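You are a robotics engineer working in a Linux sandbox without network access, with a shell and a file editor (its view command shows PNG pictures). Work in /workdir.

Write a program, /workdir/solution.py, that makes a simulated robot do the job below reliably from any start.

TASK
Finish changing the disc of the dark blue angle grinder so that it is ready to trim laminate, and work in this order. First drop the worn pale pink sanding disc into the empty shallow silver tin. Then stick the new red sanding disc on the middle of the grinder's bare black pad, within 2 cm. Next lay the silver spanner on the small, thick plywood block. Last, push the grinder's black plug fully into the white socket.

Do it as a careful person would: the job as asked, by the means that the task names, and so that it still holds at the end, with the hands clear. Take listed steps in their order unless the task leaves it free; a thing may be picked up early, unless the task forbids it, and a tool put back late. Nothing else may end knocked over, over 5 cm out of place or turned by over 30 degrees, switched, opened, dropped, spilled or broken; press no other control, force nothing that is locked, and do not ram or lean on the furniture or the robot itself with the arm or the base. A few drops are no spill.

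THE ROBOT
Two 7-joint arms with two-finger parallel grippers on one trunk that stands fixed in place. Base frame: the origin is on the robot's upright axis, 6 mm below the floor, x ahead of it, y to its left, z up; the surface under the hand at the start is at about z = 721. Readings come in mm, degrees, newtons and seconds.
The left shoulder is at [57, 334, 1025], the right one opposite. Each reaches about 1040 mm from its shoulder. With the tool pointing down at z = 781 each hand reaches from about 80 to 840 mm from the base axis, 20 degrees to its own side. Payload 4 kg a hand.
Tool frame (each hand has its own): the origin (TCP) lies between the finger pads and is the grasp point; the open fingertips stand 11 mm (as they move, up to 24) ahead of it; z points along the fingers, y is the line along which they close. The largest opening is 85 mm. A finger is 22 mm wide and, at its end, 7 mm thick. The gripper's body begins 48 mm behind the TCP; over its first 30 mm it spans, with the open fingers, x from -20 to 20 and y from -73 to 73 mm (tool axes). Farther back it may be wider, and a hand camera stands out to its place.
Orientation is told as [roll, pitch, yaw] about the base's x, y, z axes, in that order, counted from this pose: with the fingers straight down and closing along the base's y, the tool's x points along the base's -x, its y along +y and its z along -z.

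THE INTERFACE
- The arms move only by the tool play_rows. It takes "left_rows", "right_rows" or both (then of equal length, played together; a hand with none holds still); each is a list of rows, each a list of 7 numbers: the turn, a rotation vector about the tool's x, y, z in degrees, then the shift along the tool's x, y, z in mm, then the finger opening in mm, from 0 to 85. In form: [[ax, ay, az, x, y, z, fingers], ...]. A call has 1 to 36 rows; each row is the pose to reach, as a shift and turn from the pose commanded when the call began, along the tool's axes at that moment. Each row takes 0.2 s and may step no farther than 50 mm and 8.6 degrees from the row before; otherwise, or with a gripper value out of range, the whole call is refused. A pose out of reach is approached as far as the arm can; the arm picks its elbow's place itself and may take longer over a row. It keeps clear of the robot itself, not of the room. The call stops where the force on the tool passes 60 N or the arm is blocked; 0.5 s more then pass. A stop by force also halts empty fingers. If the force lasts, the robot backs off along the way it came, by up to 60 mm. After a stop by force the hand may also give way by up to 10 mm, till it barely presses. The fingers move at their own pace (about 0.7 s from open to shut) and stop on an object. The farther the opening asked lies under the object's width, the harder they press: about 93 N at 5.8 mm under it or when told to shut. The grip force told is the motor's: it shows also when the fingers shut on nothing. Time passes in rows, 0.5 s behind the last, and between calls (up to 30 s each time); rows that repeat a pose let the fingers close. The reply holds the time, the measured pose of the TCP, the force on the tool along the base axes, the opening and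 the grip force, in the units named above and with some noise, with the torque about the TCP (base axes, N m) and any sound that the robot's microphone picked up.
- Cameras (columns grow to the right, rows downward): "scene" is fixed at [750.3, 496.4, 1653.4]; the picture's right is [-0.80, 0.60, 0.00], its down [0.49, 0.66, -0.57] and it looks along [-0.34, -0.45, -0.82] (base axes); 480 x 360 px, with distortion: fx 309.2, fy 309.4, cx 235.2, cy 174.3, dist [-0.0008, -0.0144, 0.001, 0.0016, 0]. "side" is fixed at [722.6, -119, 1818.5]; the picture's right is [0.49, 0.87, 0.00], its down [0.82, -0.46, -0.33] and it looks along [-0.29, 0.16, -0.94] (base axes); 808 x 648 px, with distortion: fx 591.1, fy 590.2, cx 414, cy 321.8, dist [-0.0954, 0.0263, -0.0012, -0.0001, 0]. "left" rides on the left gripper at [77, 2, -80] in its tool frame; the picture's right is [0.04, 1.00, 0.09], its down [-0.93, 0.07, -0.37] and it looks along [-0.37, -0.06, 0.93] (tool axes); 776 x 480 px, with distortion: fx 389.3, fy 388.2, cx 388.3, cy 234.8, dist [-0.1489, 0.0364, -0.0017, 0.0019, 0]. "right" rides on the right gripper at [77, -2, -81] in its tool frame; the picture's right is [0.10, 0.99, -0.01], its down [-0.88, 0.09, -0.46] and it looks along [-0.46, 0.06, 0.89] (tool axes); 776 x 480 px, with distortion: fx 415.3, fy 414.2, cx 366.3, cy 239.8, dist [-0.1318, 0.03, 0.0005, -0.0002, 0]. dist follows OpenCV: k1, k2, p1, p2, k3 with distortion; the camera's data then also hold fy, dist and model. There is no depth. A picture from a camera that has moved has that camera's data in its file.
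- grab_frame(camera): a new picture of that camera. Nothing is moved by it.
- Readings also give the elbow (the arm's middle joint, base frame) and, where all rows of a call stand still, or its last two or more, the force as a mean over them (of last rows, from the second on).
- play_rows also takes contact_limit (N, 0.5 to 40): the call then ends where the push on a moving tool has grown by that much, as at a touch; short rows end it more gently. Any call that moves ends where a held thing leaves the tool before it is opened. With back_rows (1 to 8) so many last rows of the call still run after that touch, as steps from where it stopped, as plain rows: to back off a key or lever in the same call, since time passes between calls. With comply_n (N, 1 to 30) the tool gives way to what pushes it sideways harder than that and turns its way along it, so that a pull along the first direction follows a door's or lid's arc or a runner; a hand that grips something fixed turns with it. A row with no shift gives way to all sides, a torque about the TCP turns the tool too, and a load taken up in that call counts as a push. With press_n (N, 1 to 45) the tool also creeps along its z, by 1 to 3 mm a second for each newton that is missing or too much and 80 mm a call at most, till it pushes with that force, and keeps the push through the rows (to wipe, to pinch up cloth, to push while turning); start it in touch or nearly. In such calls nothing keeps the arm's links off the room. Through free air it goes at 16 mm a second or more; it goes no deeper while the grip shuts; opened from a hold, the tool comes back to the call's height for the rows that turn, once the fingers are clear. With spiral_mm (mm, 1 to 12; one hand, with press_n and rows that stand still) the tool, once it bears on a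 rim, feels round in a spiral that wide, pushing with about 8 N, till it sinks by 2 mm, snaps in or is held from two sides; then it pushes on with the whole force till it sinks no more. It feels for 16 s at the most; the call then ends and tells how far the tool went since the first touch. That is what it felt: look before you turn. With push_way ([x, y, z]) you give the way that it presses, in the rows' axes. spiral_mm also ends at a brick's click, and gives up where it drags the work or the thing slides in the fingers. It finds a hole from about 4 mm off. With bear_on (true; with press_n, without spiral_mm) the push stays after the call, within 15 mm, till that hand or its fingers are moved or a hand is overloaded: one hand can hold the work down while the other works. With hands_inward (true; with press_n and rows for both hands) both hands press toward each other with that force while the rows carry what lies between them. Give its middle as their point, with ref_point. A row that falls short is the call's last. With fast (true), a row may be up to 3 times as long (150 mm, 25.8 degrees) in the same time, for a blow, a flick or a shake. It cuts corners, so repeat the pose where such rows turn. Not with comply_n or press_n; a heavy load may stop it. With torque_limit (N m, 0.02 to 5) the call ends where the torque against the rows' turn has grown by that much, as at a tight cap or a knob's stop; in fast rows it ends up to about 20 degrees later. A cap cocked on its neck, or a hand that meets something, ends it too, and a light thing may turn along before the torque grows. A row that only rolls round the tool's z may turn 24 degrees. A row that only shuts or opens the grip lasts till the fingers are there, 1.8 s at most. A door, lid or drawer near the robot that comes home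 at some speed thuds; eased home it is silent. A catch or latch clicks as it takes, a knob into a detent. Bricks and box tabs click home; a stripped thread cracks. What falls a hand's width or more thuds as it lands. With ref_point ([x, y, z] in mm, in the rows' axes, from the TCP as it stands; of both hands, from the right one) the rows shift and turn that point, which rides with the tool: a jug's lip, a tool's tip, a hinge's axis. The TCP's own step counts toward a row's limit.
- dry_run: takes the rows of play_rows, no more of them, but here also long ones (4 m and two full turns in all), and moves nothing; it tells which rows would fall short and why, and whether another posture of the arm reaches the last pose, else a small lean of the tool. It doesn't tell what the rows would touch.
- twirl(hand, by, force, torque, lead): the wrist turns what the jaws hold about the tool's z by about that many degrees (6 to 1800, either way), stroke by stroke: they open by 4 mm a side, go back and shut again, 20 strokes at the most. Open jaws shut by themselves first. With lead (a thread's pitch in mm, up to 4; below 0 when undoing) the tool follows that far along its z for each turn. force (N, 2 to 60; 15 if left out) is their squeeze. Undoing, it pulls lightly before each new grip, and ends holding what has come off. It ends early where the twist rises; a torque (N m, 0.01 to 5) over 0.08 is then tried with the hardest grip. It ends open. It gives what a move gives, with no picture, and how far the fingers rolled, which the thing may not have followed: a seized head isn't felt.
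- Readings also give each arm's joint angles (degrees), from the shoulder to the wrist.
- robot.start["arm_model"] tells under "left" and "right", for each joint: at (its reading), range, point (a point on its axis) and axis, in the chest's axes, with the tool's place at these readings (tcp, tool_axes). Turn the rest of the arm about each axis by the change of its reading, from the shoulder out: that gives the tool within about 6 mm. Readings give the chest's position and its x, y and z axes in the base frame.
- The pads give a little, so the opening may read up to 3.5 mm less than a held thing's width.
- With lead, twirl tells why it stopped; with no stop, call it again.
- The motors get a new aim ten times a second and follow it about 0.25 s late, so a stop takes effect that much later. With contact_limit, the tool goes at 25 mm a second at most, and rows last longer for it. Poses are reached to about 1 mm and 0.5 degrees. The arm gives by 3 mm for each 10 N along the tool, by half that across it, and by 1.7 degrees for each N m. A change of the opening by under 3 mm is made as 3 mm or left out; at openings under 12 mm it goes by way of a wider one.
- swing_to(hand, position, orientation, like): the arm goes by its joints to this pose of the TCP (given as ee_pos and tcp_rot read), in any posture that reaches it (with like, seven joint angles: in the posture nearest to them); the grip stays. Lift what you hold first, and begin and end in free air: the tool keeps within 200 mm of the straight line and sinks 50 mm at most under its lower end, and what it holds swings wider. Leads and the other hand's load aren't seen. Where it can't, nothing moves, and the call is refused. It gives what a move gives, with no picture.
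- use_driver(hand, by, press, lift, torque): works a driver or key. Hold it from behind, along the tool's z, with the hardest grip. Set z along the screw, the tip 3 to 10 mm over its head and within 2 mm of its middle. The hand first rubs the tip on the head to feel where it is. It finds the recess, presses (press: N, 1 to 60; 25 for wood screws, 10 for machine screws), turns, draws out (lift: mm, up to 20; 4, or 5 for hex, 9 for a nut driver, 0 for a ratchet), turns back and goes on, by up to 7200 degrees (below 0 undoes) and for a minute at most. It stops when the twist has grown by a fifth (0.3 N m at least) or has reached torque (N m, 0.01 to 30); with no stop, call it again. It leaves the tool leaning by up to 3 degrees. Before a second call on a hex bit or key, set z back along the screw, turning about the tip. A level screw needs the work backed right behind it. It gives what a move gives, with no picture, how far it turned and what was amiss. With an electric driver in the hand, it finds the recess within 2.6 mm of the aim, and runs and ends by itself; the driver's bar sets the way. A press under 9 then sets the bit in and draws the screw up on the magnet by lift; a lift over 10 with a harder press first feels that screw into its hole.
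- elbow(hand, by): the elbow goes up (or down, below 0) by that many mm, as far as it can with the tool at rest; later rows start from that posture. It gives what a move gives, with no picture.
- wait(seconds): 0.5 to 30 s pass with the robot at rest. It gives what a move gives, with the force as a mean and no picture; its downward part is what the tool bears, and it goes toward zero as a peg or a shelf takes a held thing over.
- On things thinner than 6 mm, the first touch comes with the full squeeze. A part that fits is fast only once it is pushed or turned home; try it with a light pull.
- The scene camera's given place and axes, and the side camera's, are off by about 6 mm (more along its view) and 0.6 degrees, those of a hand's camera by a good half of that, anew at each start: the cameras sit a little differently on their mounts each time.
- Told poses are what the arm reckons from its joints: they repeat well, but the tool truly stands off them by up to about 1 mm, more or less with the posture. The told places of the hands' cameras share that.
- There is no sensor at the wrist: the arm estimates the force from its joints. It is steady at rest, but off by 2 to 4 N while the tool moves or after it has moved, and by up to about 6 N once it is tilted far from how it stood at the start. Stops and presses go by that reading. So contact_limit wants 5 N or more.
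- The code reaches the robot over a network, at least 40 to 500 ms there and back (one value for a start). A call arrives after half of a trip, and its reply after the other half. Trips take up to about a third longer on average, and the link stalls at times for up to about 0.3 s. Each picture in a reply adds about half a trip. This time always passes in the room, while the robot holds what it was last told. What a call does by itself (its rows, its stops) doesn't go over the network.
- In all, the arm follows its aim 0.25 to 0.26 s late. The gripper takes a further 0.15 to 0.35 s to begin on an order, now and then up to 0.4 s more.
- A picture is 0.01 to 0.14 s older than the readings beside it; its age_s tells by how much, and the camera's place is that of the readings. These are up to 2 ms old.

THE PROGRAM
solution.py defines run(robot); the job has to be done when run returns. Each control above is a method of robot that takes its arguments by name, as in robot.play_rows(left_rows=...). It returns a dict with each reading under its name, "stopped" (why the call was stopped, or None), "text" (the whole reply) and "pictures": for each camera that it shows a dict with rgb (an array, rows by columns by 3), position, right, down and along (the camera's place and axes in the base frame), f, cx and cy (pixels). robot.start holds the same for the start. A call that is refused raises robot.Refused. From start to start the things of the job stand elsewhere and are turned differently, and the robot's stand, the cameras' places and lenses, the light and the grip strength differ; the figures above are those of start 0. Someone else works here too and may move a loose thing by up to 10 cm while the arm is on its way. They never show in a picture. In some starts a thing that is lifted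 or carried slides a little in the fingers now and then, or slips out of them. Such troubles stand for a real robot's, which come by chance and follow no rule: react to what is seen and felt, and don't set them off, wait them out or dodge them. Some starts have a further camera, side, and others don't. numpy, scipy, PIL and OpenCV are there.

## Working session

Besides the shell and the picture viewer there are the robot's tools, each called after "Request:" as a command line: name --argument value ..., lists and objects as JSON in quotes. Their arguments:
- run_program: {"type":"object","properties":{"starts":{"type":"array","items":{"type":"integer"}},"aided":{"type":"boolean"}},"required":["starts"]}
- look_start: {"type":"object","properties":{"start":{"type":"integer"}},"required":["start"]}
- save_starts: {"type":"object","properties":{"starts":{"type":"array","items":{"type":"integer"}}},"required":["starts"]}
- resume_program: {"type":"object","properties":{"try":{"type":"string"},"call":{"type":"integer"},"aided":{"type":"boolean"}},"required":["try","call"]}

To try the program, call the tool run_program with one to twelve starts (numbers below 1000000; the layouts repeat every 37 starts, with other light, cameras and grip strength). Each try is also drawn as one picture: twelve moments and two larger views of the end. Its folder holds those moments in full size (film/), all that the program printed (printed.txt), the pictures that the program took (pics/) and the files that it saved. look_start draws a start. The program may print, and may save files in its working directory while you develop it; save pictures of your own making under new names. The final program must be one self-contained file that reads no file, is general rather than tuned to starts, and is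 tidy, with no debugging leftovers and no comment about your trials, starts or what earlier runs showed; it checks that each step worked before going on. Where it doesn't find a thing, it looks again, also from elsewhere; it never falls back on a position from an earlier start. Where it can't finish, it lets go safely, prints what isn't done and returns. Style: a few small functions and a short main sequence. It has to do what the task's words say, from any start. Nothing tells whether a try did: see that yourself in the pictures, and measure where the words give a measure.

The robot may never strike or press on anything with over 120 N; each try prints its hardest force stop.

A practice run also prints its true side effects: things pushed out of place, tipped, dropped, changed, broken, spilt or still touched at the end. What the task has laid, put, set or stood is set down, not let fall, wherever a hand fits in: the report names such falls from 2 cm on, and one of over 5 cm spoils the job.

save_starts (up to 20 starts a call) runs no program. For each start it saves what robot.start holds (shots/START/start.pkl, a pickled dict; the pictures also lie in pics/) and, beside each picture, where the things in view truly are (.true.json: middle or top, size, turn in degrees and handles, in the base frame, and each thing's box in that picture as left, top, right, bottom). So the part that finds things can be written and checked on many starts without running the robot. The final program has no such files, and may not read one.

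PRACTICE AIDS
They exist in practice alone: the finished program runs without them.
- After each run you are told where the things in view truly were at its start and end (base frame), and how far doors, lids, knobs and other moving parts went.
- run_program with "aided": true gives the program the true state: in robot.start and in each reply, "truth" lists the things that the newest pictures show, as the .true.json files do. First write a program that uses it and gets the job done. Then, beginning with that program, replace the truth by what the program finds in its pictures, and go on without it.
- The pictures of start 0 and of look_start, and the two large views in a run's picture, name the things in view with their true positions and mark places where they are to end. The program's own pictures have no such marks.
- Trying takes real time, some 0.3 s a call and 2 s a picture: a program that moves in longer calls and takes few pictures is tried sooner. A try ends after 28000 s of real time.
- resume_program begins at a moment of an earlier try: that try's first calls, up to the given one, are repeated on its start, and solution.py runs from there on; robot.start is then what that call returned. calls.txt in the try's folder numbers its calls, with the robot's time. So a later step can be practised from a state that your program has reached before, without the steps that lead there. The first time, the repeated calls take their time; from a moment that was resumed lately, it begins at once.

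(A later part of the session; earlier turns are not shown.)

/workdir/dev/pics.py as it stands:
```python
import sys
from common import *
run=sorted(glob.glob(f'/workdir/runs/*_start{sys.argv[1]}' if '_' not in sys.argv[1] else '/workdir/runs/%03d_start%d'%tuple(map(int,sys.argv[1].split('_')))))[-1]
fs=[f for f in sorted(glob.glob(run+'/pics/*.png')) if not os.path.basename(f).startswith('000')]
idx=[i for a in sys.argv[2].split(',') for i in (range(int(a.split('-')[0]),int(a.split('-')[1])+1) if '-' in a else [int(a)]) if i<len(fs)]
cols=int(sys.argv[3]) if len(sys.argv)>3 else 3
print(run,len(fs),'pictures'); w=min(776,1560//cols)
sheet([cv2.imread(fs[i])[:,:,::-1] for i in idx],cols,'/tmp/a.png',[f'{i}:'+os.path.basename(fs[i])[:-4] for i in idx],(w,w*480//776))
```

```bash
cd /workdir && cat src/c_find.py src/d_plug.py; cat dev/build.py
```

```text
# ---------------------------------------------------------- finding things

def ring(radius, x=0.0, count=48):
    """An outline: rows of a point and the direction of the edge there."""
    angles = np.arange(count) * 360 / count
    return np.c_[radius * heading(angles) + [x, 0, 0], heading(angles + 90)]


def sides(length, width, count=12, taper=0.0):
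    """The two long sides of an oblong."""
    return np.array([[x * length, side * (width + x * taper) / 2, 0, -side, 0, 0]
                     for side in (1, -1) for x in np.linspace(-0.45, 0.45, count)])


def oblong(length, width):
    return np.r_[sides(length, width), sides(width, length)[:, [1, 0, 2, 4, 3, 5]] * [1, 1, 1, 1, -1, 1]]


@dataclass(eq=False)
class Kind:
    """How a thing's top looks."""
    name: str
    height: float           # over the bench, as a rule
    outline: np.ndarray
    period: int             # the outline repeats after this turn
    inset: float            # the colour holds this far inside the outline
    colour: tuple
    spread: tuple
    least: float = 0.3      # share of the outline that has to be seen
    beyond: object = None   # edges that must not be there
    parts: int = 1          # so many equal parts of the outline must each be there
    solid: object = None    # gives the outline of a thing that is not flat


WORN = Kind("worn disc", 118, ring(49), 0, 15, (-0.35, 0.22, 0.09), (0.5, 0.12, 0.12), 0.38)
NEW = Kind("new disc", 72, ring(49), 0, 15, (-0.65, 0.55, 0.08), (0.5, 0.2, 0.2), 0.45)
PAD = Kind("grinder pad", 100, ring(48), 0, 15, (-1.1, 0, 0.02), (0.55, 0.1, 0.1))
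TIN = Kind("shallow tin", 51, ring(60), 0, 15, (-0.45, 0, 0.02), (0.5, 0.1, 0.1), 0.22)
TUB = Kind("screw tub", 76, ring(35), 0, 10, (-0.9, 0.45, 0.62), (0.6, 0.25, 0.3), 0)
BLOCK = Kind("plywood block", 18, oblong(136, 97), 180, 15, (-0.1, 0.11, 0.16), (0.45, 0.08, 0.09))
SPANNER_ENDS = np.r_[ring(10.3, -75, 15)[2:-1], ring(6, -75, 10), ring(14, 70.5, 16)[np.r_[-6:-1, 2:7]]]
SPANNER = Kind("spanner", 4, np.r_[SPANNER_ENDS, sides(115, 13.4, 16, taper=4.5)], 360, 0,
               (-0.3, 0.07, 0.08), (0.9, 0.22, 0.25), 0.28, beyond=np.r_[sides(240, 13, 2), sides(270, 13, 2)], parts=2)
SOCKET = Kind("socket", 43, np.r_[oblong(83, 83), ring(2.9, -9.6, 12), ring(2.9, 9.6, 12)],
              180, 12, (0.05, 0, 0), (0.6, 0.12, 0.12))
BOTTLE = Kind("glue bottle", 8, ring(38), 0, 22, (-0.6, 0.42, 0.12), (0.5, 0.25, 0.2), 0)
GRINDER = Kind("grinder", 40, oblong(170, 58), 180, 22, (-1, -0.07, -0.1), (0.6, 0.12, 0.12), 0)


class Thing(namedtuple("Thing", "kind place axes scale support", defaults=[0])):
    """A thing as found; support is the share of its outline that the best views show."""

    @property
    def radius(self):
        return self.scale * np.linalg.norm(self.kind.outline[:, :2], axis=1).max()

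    def outline(self, eye=np.full(3, 999)):
        """Points of its outline as seen from the eye, and the directions of the edge there."""
        rows = self.kind.solid((eye - self.place) @ self.axes / self.scale) if self.kind.solid else self.kind.outline
        return self.place + self.scale * rows[:, :3] @ self.axes.T, rows[:, 3:] @ self.axes.T

    def post(self, foot=0):
        return [*self.place[:2], foot, self.place[2], self.radius]

    def into_tool(self, pose):
        return self._replace(place=(self.place - pose[:3]) @ axes_of(pose), axes=axes_of(pose).T @ self.axes)

    def from_tool(self, pose):
        return self._replace(place=pose[:3] + axes_of(pose) @ self.place, axes=axes_of(pose) @ self.axes)


def apart(a, b):
    """The level distance between two things."""
    return np.linalg.norm((a.place - b.place)[:2])


def likeness(colours, kind):
    return np.exp(-0.5 * (((colours - np.float32(kind.colour)) / np.float32(kind.spread)) ** 2).sum(-1) ** 2)


def level_grid(centre, reach, z, pitch=2.0):
    x, y = np.mgrid[-reach[0]:reach[0]:pitch, -reach[1]:reach[1]:pitch]
    return np.dstack([x + centre[0], y + centre[1], np.full_like(x, z)])


def overlay(views, grid, kind):
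    """Lay the views on a level grid: the edges that they agree on (as doubled angles), and the kind's colour."""
    edges, colour, seen = 0, 0, 0
    for view in views:
        colours, free = view.sample(grid)
        slope = cv2.Sobel(colours, -1, 0, 1) + 1j * cv2.Sobel(colours, -1, 1, 0)
        edge = slope ** 2 @ np.float32([1, 2, 2])
        edges += free * edge / (np.abs(edge) + 0.08)
        colour += free * likeness(colours, kind)
        seen += free
    colour /= seen + 0.1
    if kind in (SOCKET, BLOCK):     # the cord may lie across these
        colour = cv2.morphologyEx(colour, cv2.MORPH_CLOSE, np.ones((9, 9)))
    return edges / (seen + 0.5), cv2.erode(colour, np.ones((7, 7)))


def search(kind, views, centre, reach, heights, size, count=3, spacing=25):
    """The few places, with turn and scale, where the views best show the kind's outline round its colour."""
    leeway = {PLUG: [0.7, 0.95, 1, 1.05], SPANNER: [0.95, 1, 1.05]}.get(kind, [1])
    scales = np.multiply(size, leeway) if size else [0.92, 0.96, 1, 1.05, 1.1]
    grids = [level_grid(centre, reach, z) for z in heights]
    rows, columns, margin = *grids[0].shape[:2], 90
    best, guesses, which = np.zeros((rows, columns), np.float32), [], np.zeros((rows, columns), int)

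    def under(padded, points):
        return (padded[i:i + rows, j:j + columns] for i, j, _ in np.rint(margin + points / 2).astype(int))

    def agreement(outline):
        ways = (outline[:, 3:] @ axes.T @ [1, -1j, 0]).tolist()
        return ((layer * -way ** 2).real for layer, way in zip(under(edges, scale * outline[:, :3] @ axes.T), ways))

    inside = kind.outline[::2, :3] + kind.inset * np.cross(UP, kind.outline[::2, 3:])
    for grid in grids:
        edges, colour = (np.pad(layer, margin) for layer in overlay(views, grid, kind))
        colour = np.log(colour + 0.03)
        for scale, yaw in itertools.product(scales, np.arange(0, kind.period or 1, 5)):
            axes = turn(UP * yaw)
            score = np.exp(sum(under(colour, scale * inside @ axes.T)) / len(inside))
            for part in np.split(kind.outline, kind.parts):
                score *= (sum(agreement(part)) / len(part)).clip(0.01) ** (1 / kind.parts)
            if kind.beyond is not None:
                score *= 1 - (sum(agreement(kind.beyond)) / len(kind.beyond)).clip(0)
            which[score > best], best = len(guesses), np.maximum(best, score)
            guesses.append((grid, axes, scale))
    for _ in range(count):
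        i, j = np.unravel_index(best.argmax(), best.shape)
        grid, axes, scale = guesses[which[i, j]]
        yield Thing(kind, grid[i, j], axes, scale, best[i, j])
        best[max(i - spacing, 0):i + spacing, max(j - spacing, 0):j + spacing] = 0


def trace_edges(thing, view, reach):
    """Points of the thing's outline, their outward ways, how far along these an edge lies, and its strength."""
    points, along = thing.outline(view.place)
    outward = unit(np.cross(along, view.place - points))
    pixel = np.linalg.norm(view.place - thing.place) / view.lens[0, 0]
    reach = max(reach, 2 * pixel)
    offsets = np.arange(-int(4 * reach / pixel) - 4, int(4 * reach / pixel) + 5) * pixel / 4
    across = points[:, None] + outward[:, None] * offsets[:, None]
    strips = [view.sample(across + along[:, None] * shift) for shift in ([0] if thing.kind.solid else range(-2, 3))]
    colours, free = (np.mean(layers, 0) for layers in zip(*strips))
    rise, offsets = colours[:, 8:] - colours[:, :-8], offsets[4:-4]
    if thing.kind.solid:
        strength = rise[..., 0].clip(0) * (colours[:, :-8, 0] < -0.6)
    else:
        strength = np.sqrt(rise ** 2 @ [1, 2, 2])
    strength *= free.min(1, keepdims=True) * (strength == ndimage.maximum_filter1d(strength, 3, mode="constant", cval=9))
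    peak = (strength * np.exp(-(offsets / reach) ** 2)).argmax(1)
    strength = strength[np.arange(len(peak)), peak] ** 2
    return points, outward / pixel, offsets[peak] / pixel, strength / (strength + 0.005)


def fit(thing, views, slack, reaches=(6, 4, 3, 2, 1)):
    """Move a thing till its outline lies on the views' edges. slack: how far its place (mm),
    its turn (degrees) and its scale may be off."""
    slack = np.r_[slack[:3], np.radians(slack[3:6]), slack[6]]
    moved = np.zeros(7)
    for reach in reaches:
        points, outward, offset, strength = map(np.array, zip(*[trace_edges(thing, view, reach) for view in views]))
        lever = points - thing.place
        rates = np.dstack([outward, np.cross(lever, outward), (lever * outward).sum(2)]) * slack
        step = np.zeros(7)
        for tolerance in (reach, reach / 2, 0.7):
            weight = strength / (1 + ((offset - rates @ step) / max(tolerance, 0.7)) ** 2)
            step = np.linalg.solve(np.einsum("vn,vni,vnj", weight, rates, rates) + 10 * np.eye(7),
                                   np.einsum("vn,vni", weight * offset, rates) - 10 * moved)
        moved += step
        shares = np.sort((strength * (np.abs(offset - rates @ step) < 1.2)).mean(1))
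        step = step * slack
        thing = Thing(thing.kind, thing.place + step[:3], turn(np.degrees(step[3:6])) @ thing.axes,
                      thing.scale * (1 + step[6]), shares[-3:].mean())
    return thing


def plug_silhouette(eye):
    """The outline of the plug's rounded body and of its cord sleeve, seen from a point in its own
    axes: x along the row of pins, y away from the cord, z away from the pins."""
    core, rounding = np.array([11.7, 13.6, 5.8]), 4.9
    ways = np.r_[np.eye(3), -np.eye(3)]
    outward, across = unit(np.cross(ways, eye)), 1 - np.abs(ways)
    rims = np.array(list(itertools.product((-1, 1), repeat=3)))[:, None] * core * across + rounding * outward
    spread = (rims * outward).sum(2) / ((eye - rims) * unit(eye * across)).sum(2).clip(1)
    rims = rims[spread.argmax(0), range(6)]
    edge = np.repeat(range(6), [7, 7, 4] * 2)
    along = np.concatenate([np.linspace(-1, 1, count) for count in [7, 7, 4] * 2])[:, None]
    side = np.repeat([1, 4], 5)
    sleeve = 4.8 * outward[side] + [[0, -y, 2] for y in (23, 25, 27, 29, 31) * 2]
    return np.c_[np.r_[rims[edge] + along * ways[edge] * core, sleeve], ways[np.r_[edge, side]]]


PLUG = Kind("plug", 28, ring(22), 0, 12, (-1.3, 0, 0), (0.55, 0.12, 0.12), 0.6, solid=plug_silhouette)


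def best_fits(guesses, views, slack, reaches):
    return sorted((fit(guess, views, slack, reaches) for guess in guesses), key=lambda thing: -thing.support)


def pins_seen(plug, views):
    """How clearly the views show two thin rods where the plug would have its pins."""
    pins = plug.place + plug.scale * np.array([[x, 0, -z] for x in (-9.4, 9.4) for z in range(16, 28, 2)]) @ plug.axes.T
    contrasts = []
    for view in views:
        across = unit(np.cross(plug.axes[:, 2], view.place - plug.place))
        colours, free = view.sample(pins[:, None] + np.linspace(-4, 4, 9)[:, None] * across)
        light = colours[..., 0]
        rod = np.maximum(light.max(1) - light[:, [0, -1]].max(1), light[:, [0, -1]].min(1) - light.min(1))
        contrasts.append(np.median(rod * free.min(1)))
    return np.mean(contrasts)


def fit_plug(place, views, scale):
    """The plug's whole pose, whichever way it lies."""
    views = [view for view in views if view.sample(place[None, None])[1].all()] or views
    slack = [15, 15, 15, 30, 30, 30, 0.01]
    tilts = [[0, 0, 0], [40, 0, 0], [-40, 0, 0], [0, 40, 0], [0, -40, 0], [85, 0, 0], [0, 85, 0]]
    plugs = best_fits((Thing(PLUG, place, turn(UP * yaw) @ turn(tilt), scale)
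                       for yaw in range(0, 360, 30) for tilt in tilts), views, slack, (10, 7, 4, 2))
    plugs = best_fits((plug._replace(axes=plug.axes @ swap) for plug in plugs[:3]
                       for swap in Rotation.create_group("O").as_matrix()), views, slack, (5, 3, 2, 1))
    plugs = best_fits((plugs[0]._replace(axes=plugs[0].axes @ turn(UP * yaw) * [flip, 1, flip])
                       for yaw in (0, 90, 180, 270) for flip in (1, -1)), views, slack[:6] + [0.04], (3, 2, 1))
    log("flips", " ".join("%.2f/%.2f/%.3f" % (p.axes[2, 2], p.support, pins_seen(p, views)) for p in plugs))
    return max(plugs, key=lambda plug: plug.support + 3 * pins_seen(plug, views) + 0.1 * plug.axes[2, 2])


def align_holes(socket, views):
    """The square socket turned so that both its holes are dark: a cord across it can pass for one."""
    def lightness(axes):
        holes = socket.place + socket.scale * np.outer([-9.6, 9.6], axes[:, 0])
        colours, free = map(np.array, zip(*[view.sample(holes[None]) for view in views]))
        return ((colours[..., 0] * free).sum(0) / (free.sum(0) + 0.1)).max()

    axes = min(socket.axes, socket.axes @ turn(90 * UP), key=lightness)
    log("holes", lightness(socket.axes).round(2), lightness(socket.axes @ turn(90 * UP)).round(2))
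    return fit(socket._replace(axes=axes), views, [5, 5, 5, 0, 0, 3, 0.02], (3, 2, 1))


def find(kind, views, centre, reach, heights, scale):
    """The best match for a kind in a part of the bench, at one of these heights."""
    matches = []
    count, spacing = {SPANNER: (10, 8), PLUG: (8, 12)}.get(kind, (3, 25))
    for rough in search(kind, views, centre, reach, heights, scale, count, spacing):
        if rough.support > max([0.03] + [score for score, _ in matches]):
            thing = (fit_plug(rough.place, views, scale) if kind is PLUG else
                     fit(rough, views, [20, 20, min(10, kind.height / 3), 0, 0, 10, 0.03 if scale else 0.1]))
            if kind is SOCKET:
                thing = align_holes(thing, views)
            log("find", kind.name, len(views), thing.place.round(1), "%.2f %.2f scale %.2f" % (rough.support, thing.support, thing.scale))
            if thing.support > kind.least:
                matches.append((rough.support * thing.support ** kind.parts, thing))
    if not matches:
        raise Unseen(f"the {kind.name} is not to be seen")
    return max(matches, key=lambda match: match[0])[1]


def rim_under(disc, guesses, views):
    """The best fit for a round thing whose rim shows from under a disc."""
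    views = [view.without([np.add(disc.post(disc.place[2]), [0, 0, 0, 0, 1])]) for view in views]
    return best_fits(guesses, views, [20, 20, 1, 0, 0, 0, 0.01], (5, 3, 2, 1))[0]


def find_stand(disc, views):
    """The tin that a disc lies on: a narrow one hidden under the new disc, a wider one under the worn."""
    if disc.kind is NEW:
        return disc._replace(scale=0.73 * disc.scale)
    return rim_under(disc, [disc._replace(place=disc.place + 20 * way, scale=1.09 * disc.scale)
                            for way in heading(np.arange(0, 360, 20))], views)


def has_stayed(thing, views):
    seen = fit(thing, views, [10, 10, 0, 0, 0, 3, 0.01])
    log("stayed", thing.kind.name, (seen.place - thing.place)[:2].round(1), round(seen.support, 2))
    return seen.support > thing.kind.least and apart(seen, thing) < 10
import glob,sys,re
s=''.join(open(f).read() for f in sorted(glob.glob('/workdir/src/[a-z]_*.py')))
if 'final' in sys.argv: s=''.join(l for l in s.splitlines(True) if not (l.strip().startswith('log(') or l.rstrip().endswith('# log')))
else: s+=open('/workdir/dev/logging.txt').read()+''.join(open(f).read() for f in sys.argv[1:])
compile(s,'s','exec'); open('/workdir/solution.py','w').write(s); print(len(s.splitlines()),'lines')
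```

Request:
run_program --starts '[144,145,146]'

```text
start 144: the program ran to its end; ended at 469 s after 183 calls; force stops 0; side effects: none; picture: runs/064_start144/film.png
truly, at the start (base frame, mm): used sanding disc middle [530.0, -159.0, 831.0], turned 85.0 degrees; shallow tin middle [682.0, -178.0, 741.0], turned 83.0 degrees; new coarse disc middle [537.0, 28.0, 788.0], turned 85.0 degrees; grinder pad face top [737.0, 297.0, 813.0], turned 85.0 degrees; spanner middle [643.0, -24.0, 720.0], turned 53.0 degrees; plywood block middle [420.0, 33.0, 725.0], turned -78.0 degrees; grinder plug middle [347.0, -57.0, 736.0], turned -96.0 degrees; socket middle [369.0, -440.0, 747.0], turned 85.0 degrees; glue spreader middle [685.0, 132.0, 996.0], turned 158.0 degrees; claw hammer middle [536.0, -455.0, 731.0], turned 92.0 degrees; amber screw tub middle [689.0, -306.0, 755.0], turned 52.0 degrees; laminate chip middle [629.0, -373.0, 717.0], turned -164.0 degrees; wood stain tin middle [551.0, -156.0, 773.0], turned 85.0 degrees; cut-off glue bottle middle [685.0, 132.0, 856.0], turned 133.0 degrees; small wax polish tin middle [537.0, 28.0, 752.0], turned 85.0 degrees; white drawer front middle [733.0, -497.0, 724.0], turned 117.0 degrees
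truly, at the end (base frame, mm): used sanding disc middle [685.0, -172.0, 721.0], turned 56.0 degrees; shallow tin middle [682.0, -178.0, 741.0], turned 83.0 degrees; new coarse disc middle [736.0, 298.0, 814.0], turned 136.0 degrees; grinder pad face top [737.0, 297.0, 813.0], turned 86.0 degrees; spanner middle [418.0, 34.0, 738.0], turned 103.0 degrees; plywood block middle [421.0, 33.0, 725.0], turned -78.0 degrees; grinder plug middle [369.0, -440.0, 761.0], turned -95.0 degrees; socket middle [369.0, -440.0, 747.0], turned 85.0 degrees; claw hammer middle [536.0, -455.0, 731.0], turned 92.0 degrees
truly, parts that move: grinder switch slides from 0 (shut) to 11 (open) mm: 0 at the start, 0 to 0 on the way, 0 at the end; grinder pad turns from 0 (shut) to 360 (open) degrees: 0 at the start, -0.5 to 1.1 on the way, 1 at the end

start 145: the program ran to its end; ended at 534 s after 191 calls; force stops 0; side effects: none; picture: runs/064_start145/film.png
truly, at the start (base frame, mm): used sanding disc middle [529.0, -202.0, 832.0], turned 85.0 degrees; shallow tin middle [766.0, -244.0, 742.0], turned 68.0 degrees; new coarse disc middle [537.0, -13.0, 788.0], turned 85.0 degrees; grinder pad face top [740.0, 256.0, 814.0], turned 85.0 degrees; spanner middle [773.0, -48.0, 720.0], turned -4.0 degrees; plywood block middle [423.0, 89.0, 725.0], turned 100.0 degrees; grinder plug middle [404.0, -187.0, 738.0], turned 137.0 degrees; socket middle [364.0, -483.0, 747.0], turned 85.0 degrees; glue spreader middle [638.0, 140.0, 997.0], turned 110.0 degrees; cut-off glue bottle middle [638.0, 140.0, 856.0], turned 85.0 degrees; claw hammer middle [530.0, -499.0, 731.0], turned 92.0 degrees; amber screw tub middle [674.0, -392.0, 755.0], turned 79.0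 degrees; laminate chip middle [624.0, -420.0, 717.0], turned -176.0 degrees; wood stain tin middle [549.0, -198.0, 774.0], turned 85.0 degrees; grinder switch middle [643.0, 232.0, 746.0], slid to 0.0 (shut 0.0, open 11.0); small wax polish tin middle [537.0, -13.0, 752.0], turned 85.0 degrees
truly, at the end (base frame, mm): used sanding disc middle [764.0, -243.0, 721.0], turned 107.0 degrees; shallow tin middle [766.0, -244.0, 742.0], turned 68.0 degrees; new coarse disc middle [746.0, 254.0, 815.0], turned 135.0 degrees; grinder pad face top [740.0, 256.0, 814.0], turned 84.0 degrees; spanner middle [422.0, 87.0, 737.0], turned 101.0 degrees; plywood block middle [423.0, 89.0, 725.0], turned 100.0 degrees; grinder plug middle [364.0, -483.0, 761.0], turned 85.0 degrees; socket middle [364.0, -483.0, 747.0], turned 85.0 degrees; wood stain tin middle [463.0, -317.0, 774.0], turned -128.0 degrees; glue spreader middle [638.0, 140.0, 997.0], turned 110.0 degrees; claw hammer middle [530.0, -499.0, 731.0], turned 92.0 degrees
truly, parts that move: grinder switch slides from 0 (shut) to 11 (open) mm: 0 at the start, 0 to 0 on the way, 0 at the end; grinder pad turns from 0 (shut) to 360 (open) degrees: -0 at the start, -1.3 to 0.5 on the way, -1.3 at the end

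start 146: the program ran to its end; ended at 500 s after 205 calls; force stops 0; side effects: none; picture: runs/064_start146/film.png
truly, at the start (base frame, mm): used sanding disc middle [499.0, -199.0, 907.0], turned 88.0 degrees; shallow tin middle [749.0, -230.0, 809.0], turned 42.0 degrees; new coarse disc middle [498.0, 6.0, 860.0], turned 88.0 degrees; grinder pad face top [706.0, 309.0, 888.0], turned 88.0 degrees; spanner middle [705.0, 5.0, 786.0], turned -101.0 degrees; plywood block middle [401.0, 175.0, 791.0], turned 18.0 degrees; grinder plug middle [471.0, -310.0, 805.0], turned -36.0 degrees; socket middle [335.0, -515.0, 816.0], turned 88.0 degrees; glue spreader middle [662.0, 131.0, 1047.0], turned 69.0 degrees; cut-off glue bottle middle [662.0, 131.0, 914.0], turned 44.0 degrees; small wax polish tin middle [498.0, 6.0, 821.0], turned 88.0 degrees; wood stain tin middle [522.0, -195.0, 844.0], turned 88.0 degrees; grinder cord middle [374.0, 205.0, 791.0]; grinder switch middle [601.0, 278.0, 814.0], slid to 0.0 (shut 0.0, open 12.0); angle grinder middle [578.0, 314.0, 821.0], turned -2.0 degrees; grinder pad middle [706.0, 309.0, 882.0], turned to 0.0 degrees (shut 0.0, open 360.0)
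truly, at the end (base frame, mm): used sanding disc middle [753.0, -226.0, 787.0], turned 101.0 degrees; shallow tin middle [749.0, -230.0, 809.0], turned 42.0 degrees; new coarse disc middle [709.0, 310.0, 889.0], turned 28.0 degrees; grinder pad face top [706.0, 309.0, 888.0], turned 88.0 degrees; spanner middle [397.0, 174.0, 804.0], turned -177.0 degrees; plywood block middle [401.0, 175.0, 791.0], turned 18.0 degrees; grinder plug middle [335.0, -515.0, 830.0], turned -92.0 degrees; socket middle [335.0, -515.0, 816.0], turned 88.0 degrees; claw hammer middle [517.0, -524.0, 798.0], turned 95.0 degrees; angle grinder middle [578.0, 314.0, 821.0], turned -2.0 degrees; flat file middle [636.0, 396.0, 784.0], turned -179.0 degrees; laminate chip middle [628.0, -416.0, 783.0], turned -164.0 degrees; grinder pad middle [706.0, 309.0, 882.0], turned to -0.1 degrees (shut 0.0, open 360.0); wood stain tin middle [522.0, -195.0, 844.0], turned 88.0 degrees; grinder switch middle [601.0, 278.0, 814.0], slid to 0.0 (shut 0.0, open 12.0); glue spreader middle [662.0, 131.0, 1047.0], turned 69.0 degrees
truly, parts that move: grinder switch slides from 0 (shut) to 12 (open) mm: 0 at the start, 0 to 0 on the way, 0 at the end; grinder pad turns from 0 (shut) to 360 (open) degrees: 0 at the start, -0.1 to 0.6 on the way, -0.1 at the end
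spanner the left arm has no free way there
```

View /workdir/runs/064_start145/film.png

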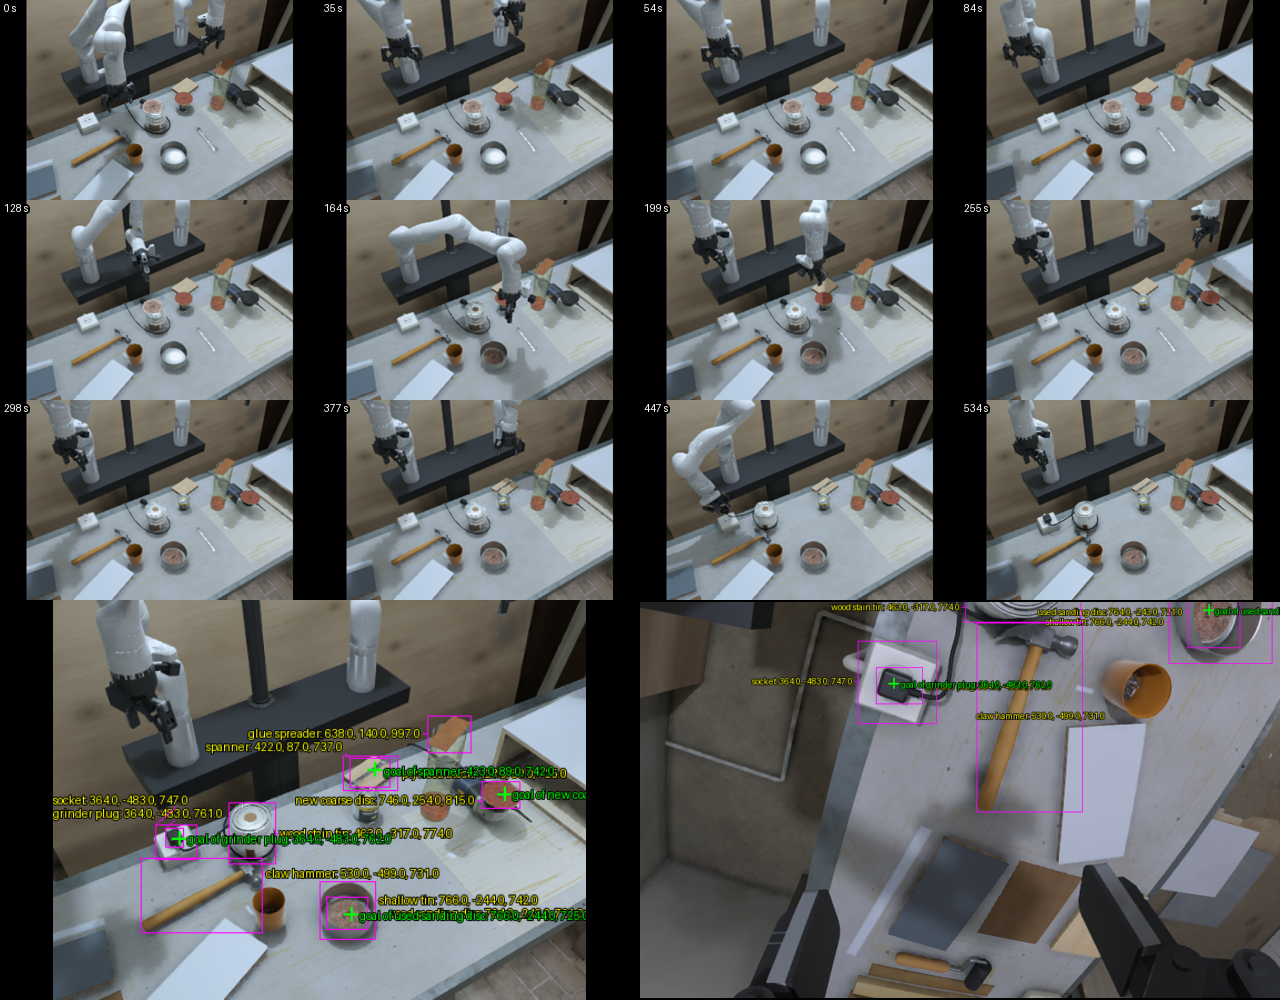

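```bash
cd /workdir && grep -v "find\|flips\|holes" runs/064_start145/log.txt | cut -c1-150 | head -120; ls runs/064_start145/film
```

```text
   84 c42 p18 stand [ 546. -198.  831.]
   84 c42 p18 stand [537. -12. 788.]
   84 c42 p18 choose right [ 459. -201. 1005.    0.   -5.    0.] cost 10 gap 142 (13) play 12
  112 c44 p19 choose right [ 494. -141. 1005.   -4.   -2.  -60.] cost 5 gap 142 (5) play 42
  117 c46 p20 choose right [ 564. -141. 1005.   -4.    3. -120.] cost 3 gap 125 (18) play 31
  123 c49 p21 choose right [ 427. -164.  953.  -29.  -80. -110.] cost 139 gap 3 (5) play 7
  128 c51 p22 stayed worn disc [ 0.8 -0.3] 0.82
  134 c54 p22    grasp [ 469.2 -180.2  843.7  -29.3  -79.6 -110. ] w 1.2
  141 c58 p22    grasp [ 468.9 -179.7  843.5  -29.2  -79.6 -109.9] w 1.2
  143 c59 p22 choose right [ 757. -244.  884.    0.  -30.  -90.] cost 6 gap 24 (5) play 10
  147 c61 p22    load [ 781.4 -243.2  840.7] w 1.2
  147 c61 p23 stayed shallow tin [-0.2  2. ] 0.37
  155 c63 p23    load [ 781.8 -244.   776. ] w 1.2
  155 c63 p24 stayed shallow tin [-0.7  1.8] 0.31
  160 c66 p24 choose right [ 741. -137.  937.    3.   -3. -140.] cost 43 gap 74 (13) play 14
  164 c68 p25 choose right [ 728. -199.  949.   -3.   -4.  -40.] cost 14 gap 113 (5) play 24
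  170 c70 p26 choose right [ 716. -268.  949.    2.   -5.   20.] cost 8 gap 125 (5) play 26
  174 c72 p27 stayed shallow tin [-0.1 -0.4] 0.81
  174 c72 p27 choose right [ 420. -480. 1140.    0.   -0.  -70.] cost 0 gap 138 (5) play 12
  179 c73 p27 choose left [483.  33. 961.  -3.  -4. -40.] cost 6 gap 36 (18) play 18
  187 c75 p28 choose left [483. -57. 961.   3.  -4.  40.] cost 5 gap 56 (18) play 38
  192 c77 p29 choose left [549. -81. 961.   5.   1. 100.] cost 3 gap 110 (5) play 21
  196 c79 p30 on pad [-203.7 -268.5  -24.1]
  198 c80 p30 choose left [503.  84. 918. -75. -27.  20.] cost 107 gap 3 (6) play 18
  205 c82 p31 stayed new disc [-0.8  1.2] 0.96
  211 c85 p31    grasp [517.3  41.  808.3 -75.2 -27.   19.6] w 1.2
  218 c89 p31    grasp [518.   41.5 808.  -75.5 -27.   20. ] w 1.2
  220 c90 p31 choose left [726. 326. 927. -22. -61.  70.] cost 79 gap 7 (7) play 19
  228 c92 p31    load [764.7 311.8 908.1] w 1.2
  228 c92 p32 stayed grinder pad [-0.2  1.2] 0.68
  242 c98 p32 choose left [ 766.  248. 1023.   -3.   -9.  160.] cost 41 gap 17 (8) play 9
  248 c100 p33 choose left [ 632.  256. 1079.    0.   -5.    0.] cost 52 gap 19 (18) play 12
  255 c102 p34 choose left [ 709.  316. 1011.   -4.   -3.  300.] cost 34 gap 23 (18) play 23
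  266 c105 p35 on pad [ 5.  -0.8  2. ]
  266 c105 p35 centred 5 6 0.25
  269 c106 p35 choose left [746. 256. 928.   0.  -0. 300.] cost 10 gap 12 (18) play 14
  283 c109 p35    . left [746.5 255.4 839.9  -0.1   0.1 300.3] w 0.0 F [-0.6, -1.0, 0.0]  stopped in row 13 (left hand): the force on the tool changed
  283 c109 p35 land True -2.0
  287 c111 p35    . left [755.6 254.4 834.    0.4  -2.1 300.1] w 0.0 F [-0.9, 0.2, 34.5] click 
  287 c111 p35 pressed [  9.20170505  -1.24746802 -21.91416653   0.39768642  -2.08126079   0.1122187 ]
  288 c112 p35 choose left [ 420.  480. 1140.    0.   -0.   70.] cost 0 gap 25 (18) play 25
  301 c115 p35 choose left [730. -90. 898. -16.  -9. 120.] cost 63 gap 40 (5) play 13
  308 c117 p36 choose left [670. -87. 870.   7. -19.  20.] cost 28 gap 63 (5) play 26
  314 c119 p37 choose left [670. -10. 962.  -2.  -5. -20.] cost 41 gap 9 (18) play 14
  322 c122 p38 choose left [767. -46. 834.  -2. -24.  -5.] cost 36 gap 20 (0) play 26
  325 c124 p39 stayed spanner [-3.4 -0.5] 0.55
  337 c126 p39    . left [767.3 -46.7 743.   -2.1 -24.   -4.8] w 32.0 F [-2.2, -0.8, 1.5]  stopped in row 13 (left hand): the force on the tool change
  337 c126 p39 land True 0.5
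  339 c127 p39    grasp [767.4 -46.9 743.8  -2.1 -24.1  -4.8] w 12.4
  341 c128 p39 choose left [425.  80. 849.  24.   4. 100.] cost 13 gap 19 (22) play 25
  347 c130 p39    load [423.2  89.2 824.6] w 12.4
  347 c130 p40 stayed plywood block [ 0.2 -0.2] 0.83
  359 c132 p40    . left [425.2  79.6 760.3  23.7   4.2 100.2] w 12.4 F [-1.7, -2.5, -1.3]  stopped in row 12 (left hand): the force on the tool chang
  359 c132 p40 land True -1.8
  365 c136 p40 choose left [436.  20. 912.   5.   1. 100.] cost 3 gap 86 (18) play 52
  368 c138 p41 choose left [370.  44. 912.   3.  -4.  40.] cost 4 gap 106 (18) play 42
  372 c140 p42 choose left [370. 134. 912.  -3.  -4. -40.] cost 5 gap 133 (18) play 15
  377 c142 p43 stayed plywood block [ 0.8 -0.3] 0.86
  377 c142 p43 on block [-2.   0.6  5.6]
  377 c142 p43 choose left [ 420.  480. 1140.    0.   -0.   70.] cost 3 gap 47 (18) play 24
  387 c144 p43 choose right [ 381. -188.  931.   -3.    9.   20.] cost 30 gap 57 (5) play 10
  394 c146 p44 choose right [ 368. -120.  918.   -4.   -2.  -60.] cost 5 gap 51 (2) play 16
  399 c148 p45 choose right [ 468. -156.  918.   -2.    5. -160.] cost 5 gap 43 (2) play 34
  404 c150 p46 choose right [ 401. -295.  906.   -1.   -4. -200.] cost 24 gap 66 (5) play 23
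  408 c152 p47 in socket [ 39.7 302.5 -11.5] [-0.14  0.65  0.75]
  408 c152 p47 choose right [ 429. -459.  930.   -2.    5. -160.] cost 4 gap 104 (5) play 28
  414 c154 p48 choose right [ 375. -414.  930.   -5.    1. -100.] cost 3 gap 142 (29) play 13
  418 c156 p49 choose right [ 346. -468.  942.    6.    8.  -40.] cost 28 gap 150 (26) play 11
  425 c159 p50 choose right [ 410. -158.  872.  -21.    7. -145.] cost 80 gap 13 (0) play 16
  431 c161 p51 stayed plug [ 0.1 -0.2] 0.85
  441 c164 p51    grasp [ 405.1 -173.7  760.3  -21.2    6.8 -144.9] w 40.8
  443 c165 p51 as held [23.5  0.   0.2] 40.8 1.014 0.71
  443 c165 p51 choose right [ 364. -488.  849.   17.   -1. -185.] cost 41 gap 23 (25) play 21
  447 c166 p51    . right [ 363.6 -487.1  849.4   17.4   -1.4 -185.1] w 41.2 F [0.3, 2.9, -1.5]  
  447 c167 p51    load [ 363.5 -482.1  833.6] w 41.2
  447 c167 p52 in hand 0 [ 363.5 -482.1  833.6]
  462 c170 p52    . right [ 364.1 -488.4  788.3   20.9   -1.9 -185.3] w 41.2 F [1.0, 1.3, 1.9]  stopped in row 5 (right hand): it sank and bears again
  462 c170 p52 spiral [  0.4  -0.5 -21.1   3.5  -0.6  -0.1]
  465 c171 p52 press [  0.3  -0.4 -21.2   3.4  -0.7  -0.1]
  473 c172 p52    . right [ 364.6 -487.7  786.8   16.1   -1.5 -185.3] w 38.8 F [-3.0, 6.1, 49.2] snap 
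  473 c172 p52 rock [  0.9   0.2 -22.6  -1.2  -0.2  -0.1]
  473 c172 p52 comply [  0.9   0.2 -22.6  -1.2  -0.2  -0.1]
  481 c176 p52 choose right [ 308. -580.  920.   17.  -10.   60.] cost 23 gap 100 (25) play 19
  490 c178 p53 choose right [ 430. -507.  944.    2.    5. -200.] cost 10 gap 140 (26) play 20
  500 c181 p54 choose right [ 400. -422.  944.   -4.    3. -120.] cost 4 gap 157 (29) play 15
  505 c183 p55 choose right [ 347. -468.  956.    6.    8.  -40.] cost 34 gap 161 (29) play 9
  510 c185 p56 in socket [ 0.3  0.  14. ] [ 0.   -0.03  1.  ]
  510 c185 p56 choose right [ 420. -480. 1140.    0.   -0.  -70.] cost 20 gap 168 (25) play 6
00_0s.png
01_35s.png
02_54s.png
03_84s.png
04_128s.png
05_164s.png
06_199s.png
07_255s.png
08_298s.png
09_377s.png
10_447s.png
11_534s.png
```

```bash
cd /workdir && python3 dev/pics.py 64_145 43,44,45,46,47,48,52,54 2; ls runs/064_start145; ls runs | tail -30
```

```text
/workdir/runs/064_start145 56 pictures
calls.txt
film
film.png
log.txt
meta.pkl
pics
printed.txt
solution.py
053_start132
053_start133
053_start134
054_start123
054_start127
054_start134
055_start123
056_start123
057_start123
058_start123
059_start134
060_start127
061_start136
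061_start137
061_start138
061_start139
061_start140
061_start141
061_start142
061_start143
061_start144
061_start145
061_start146
061_start147
062_start144
062_start145
062_start146
064_start144
064_start145
064_start146
```

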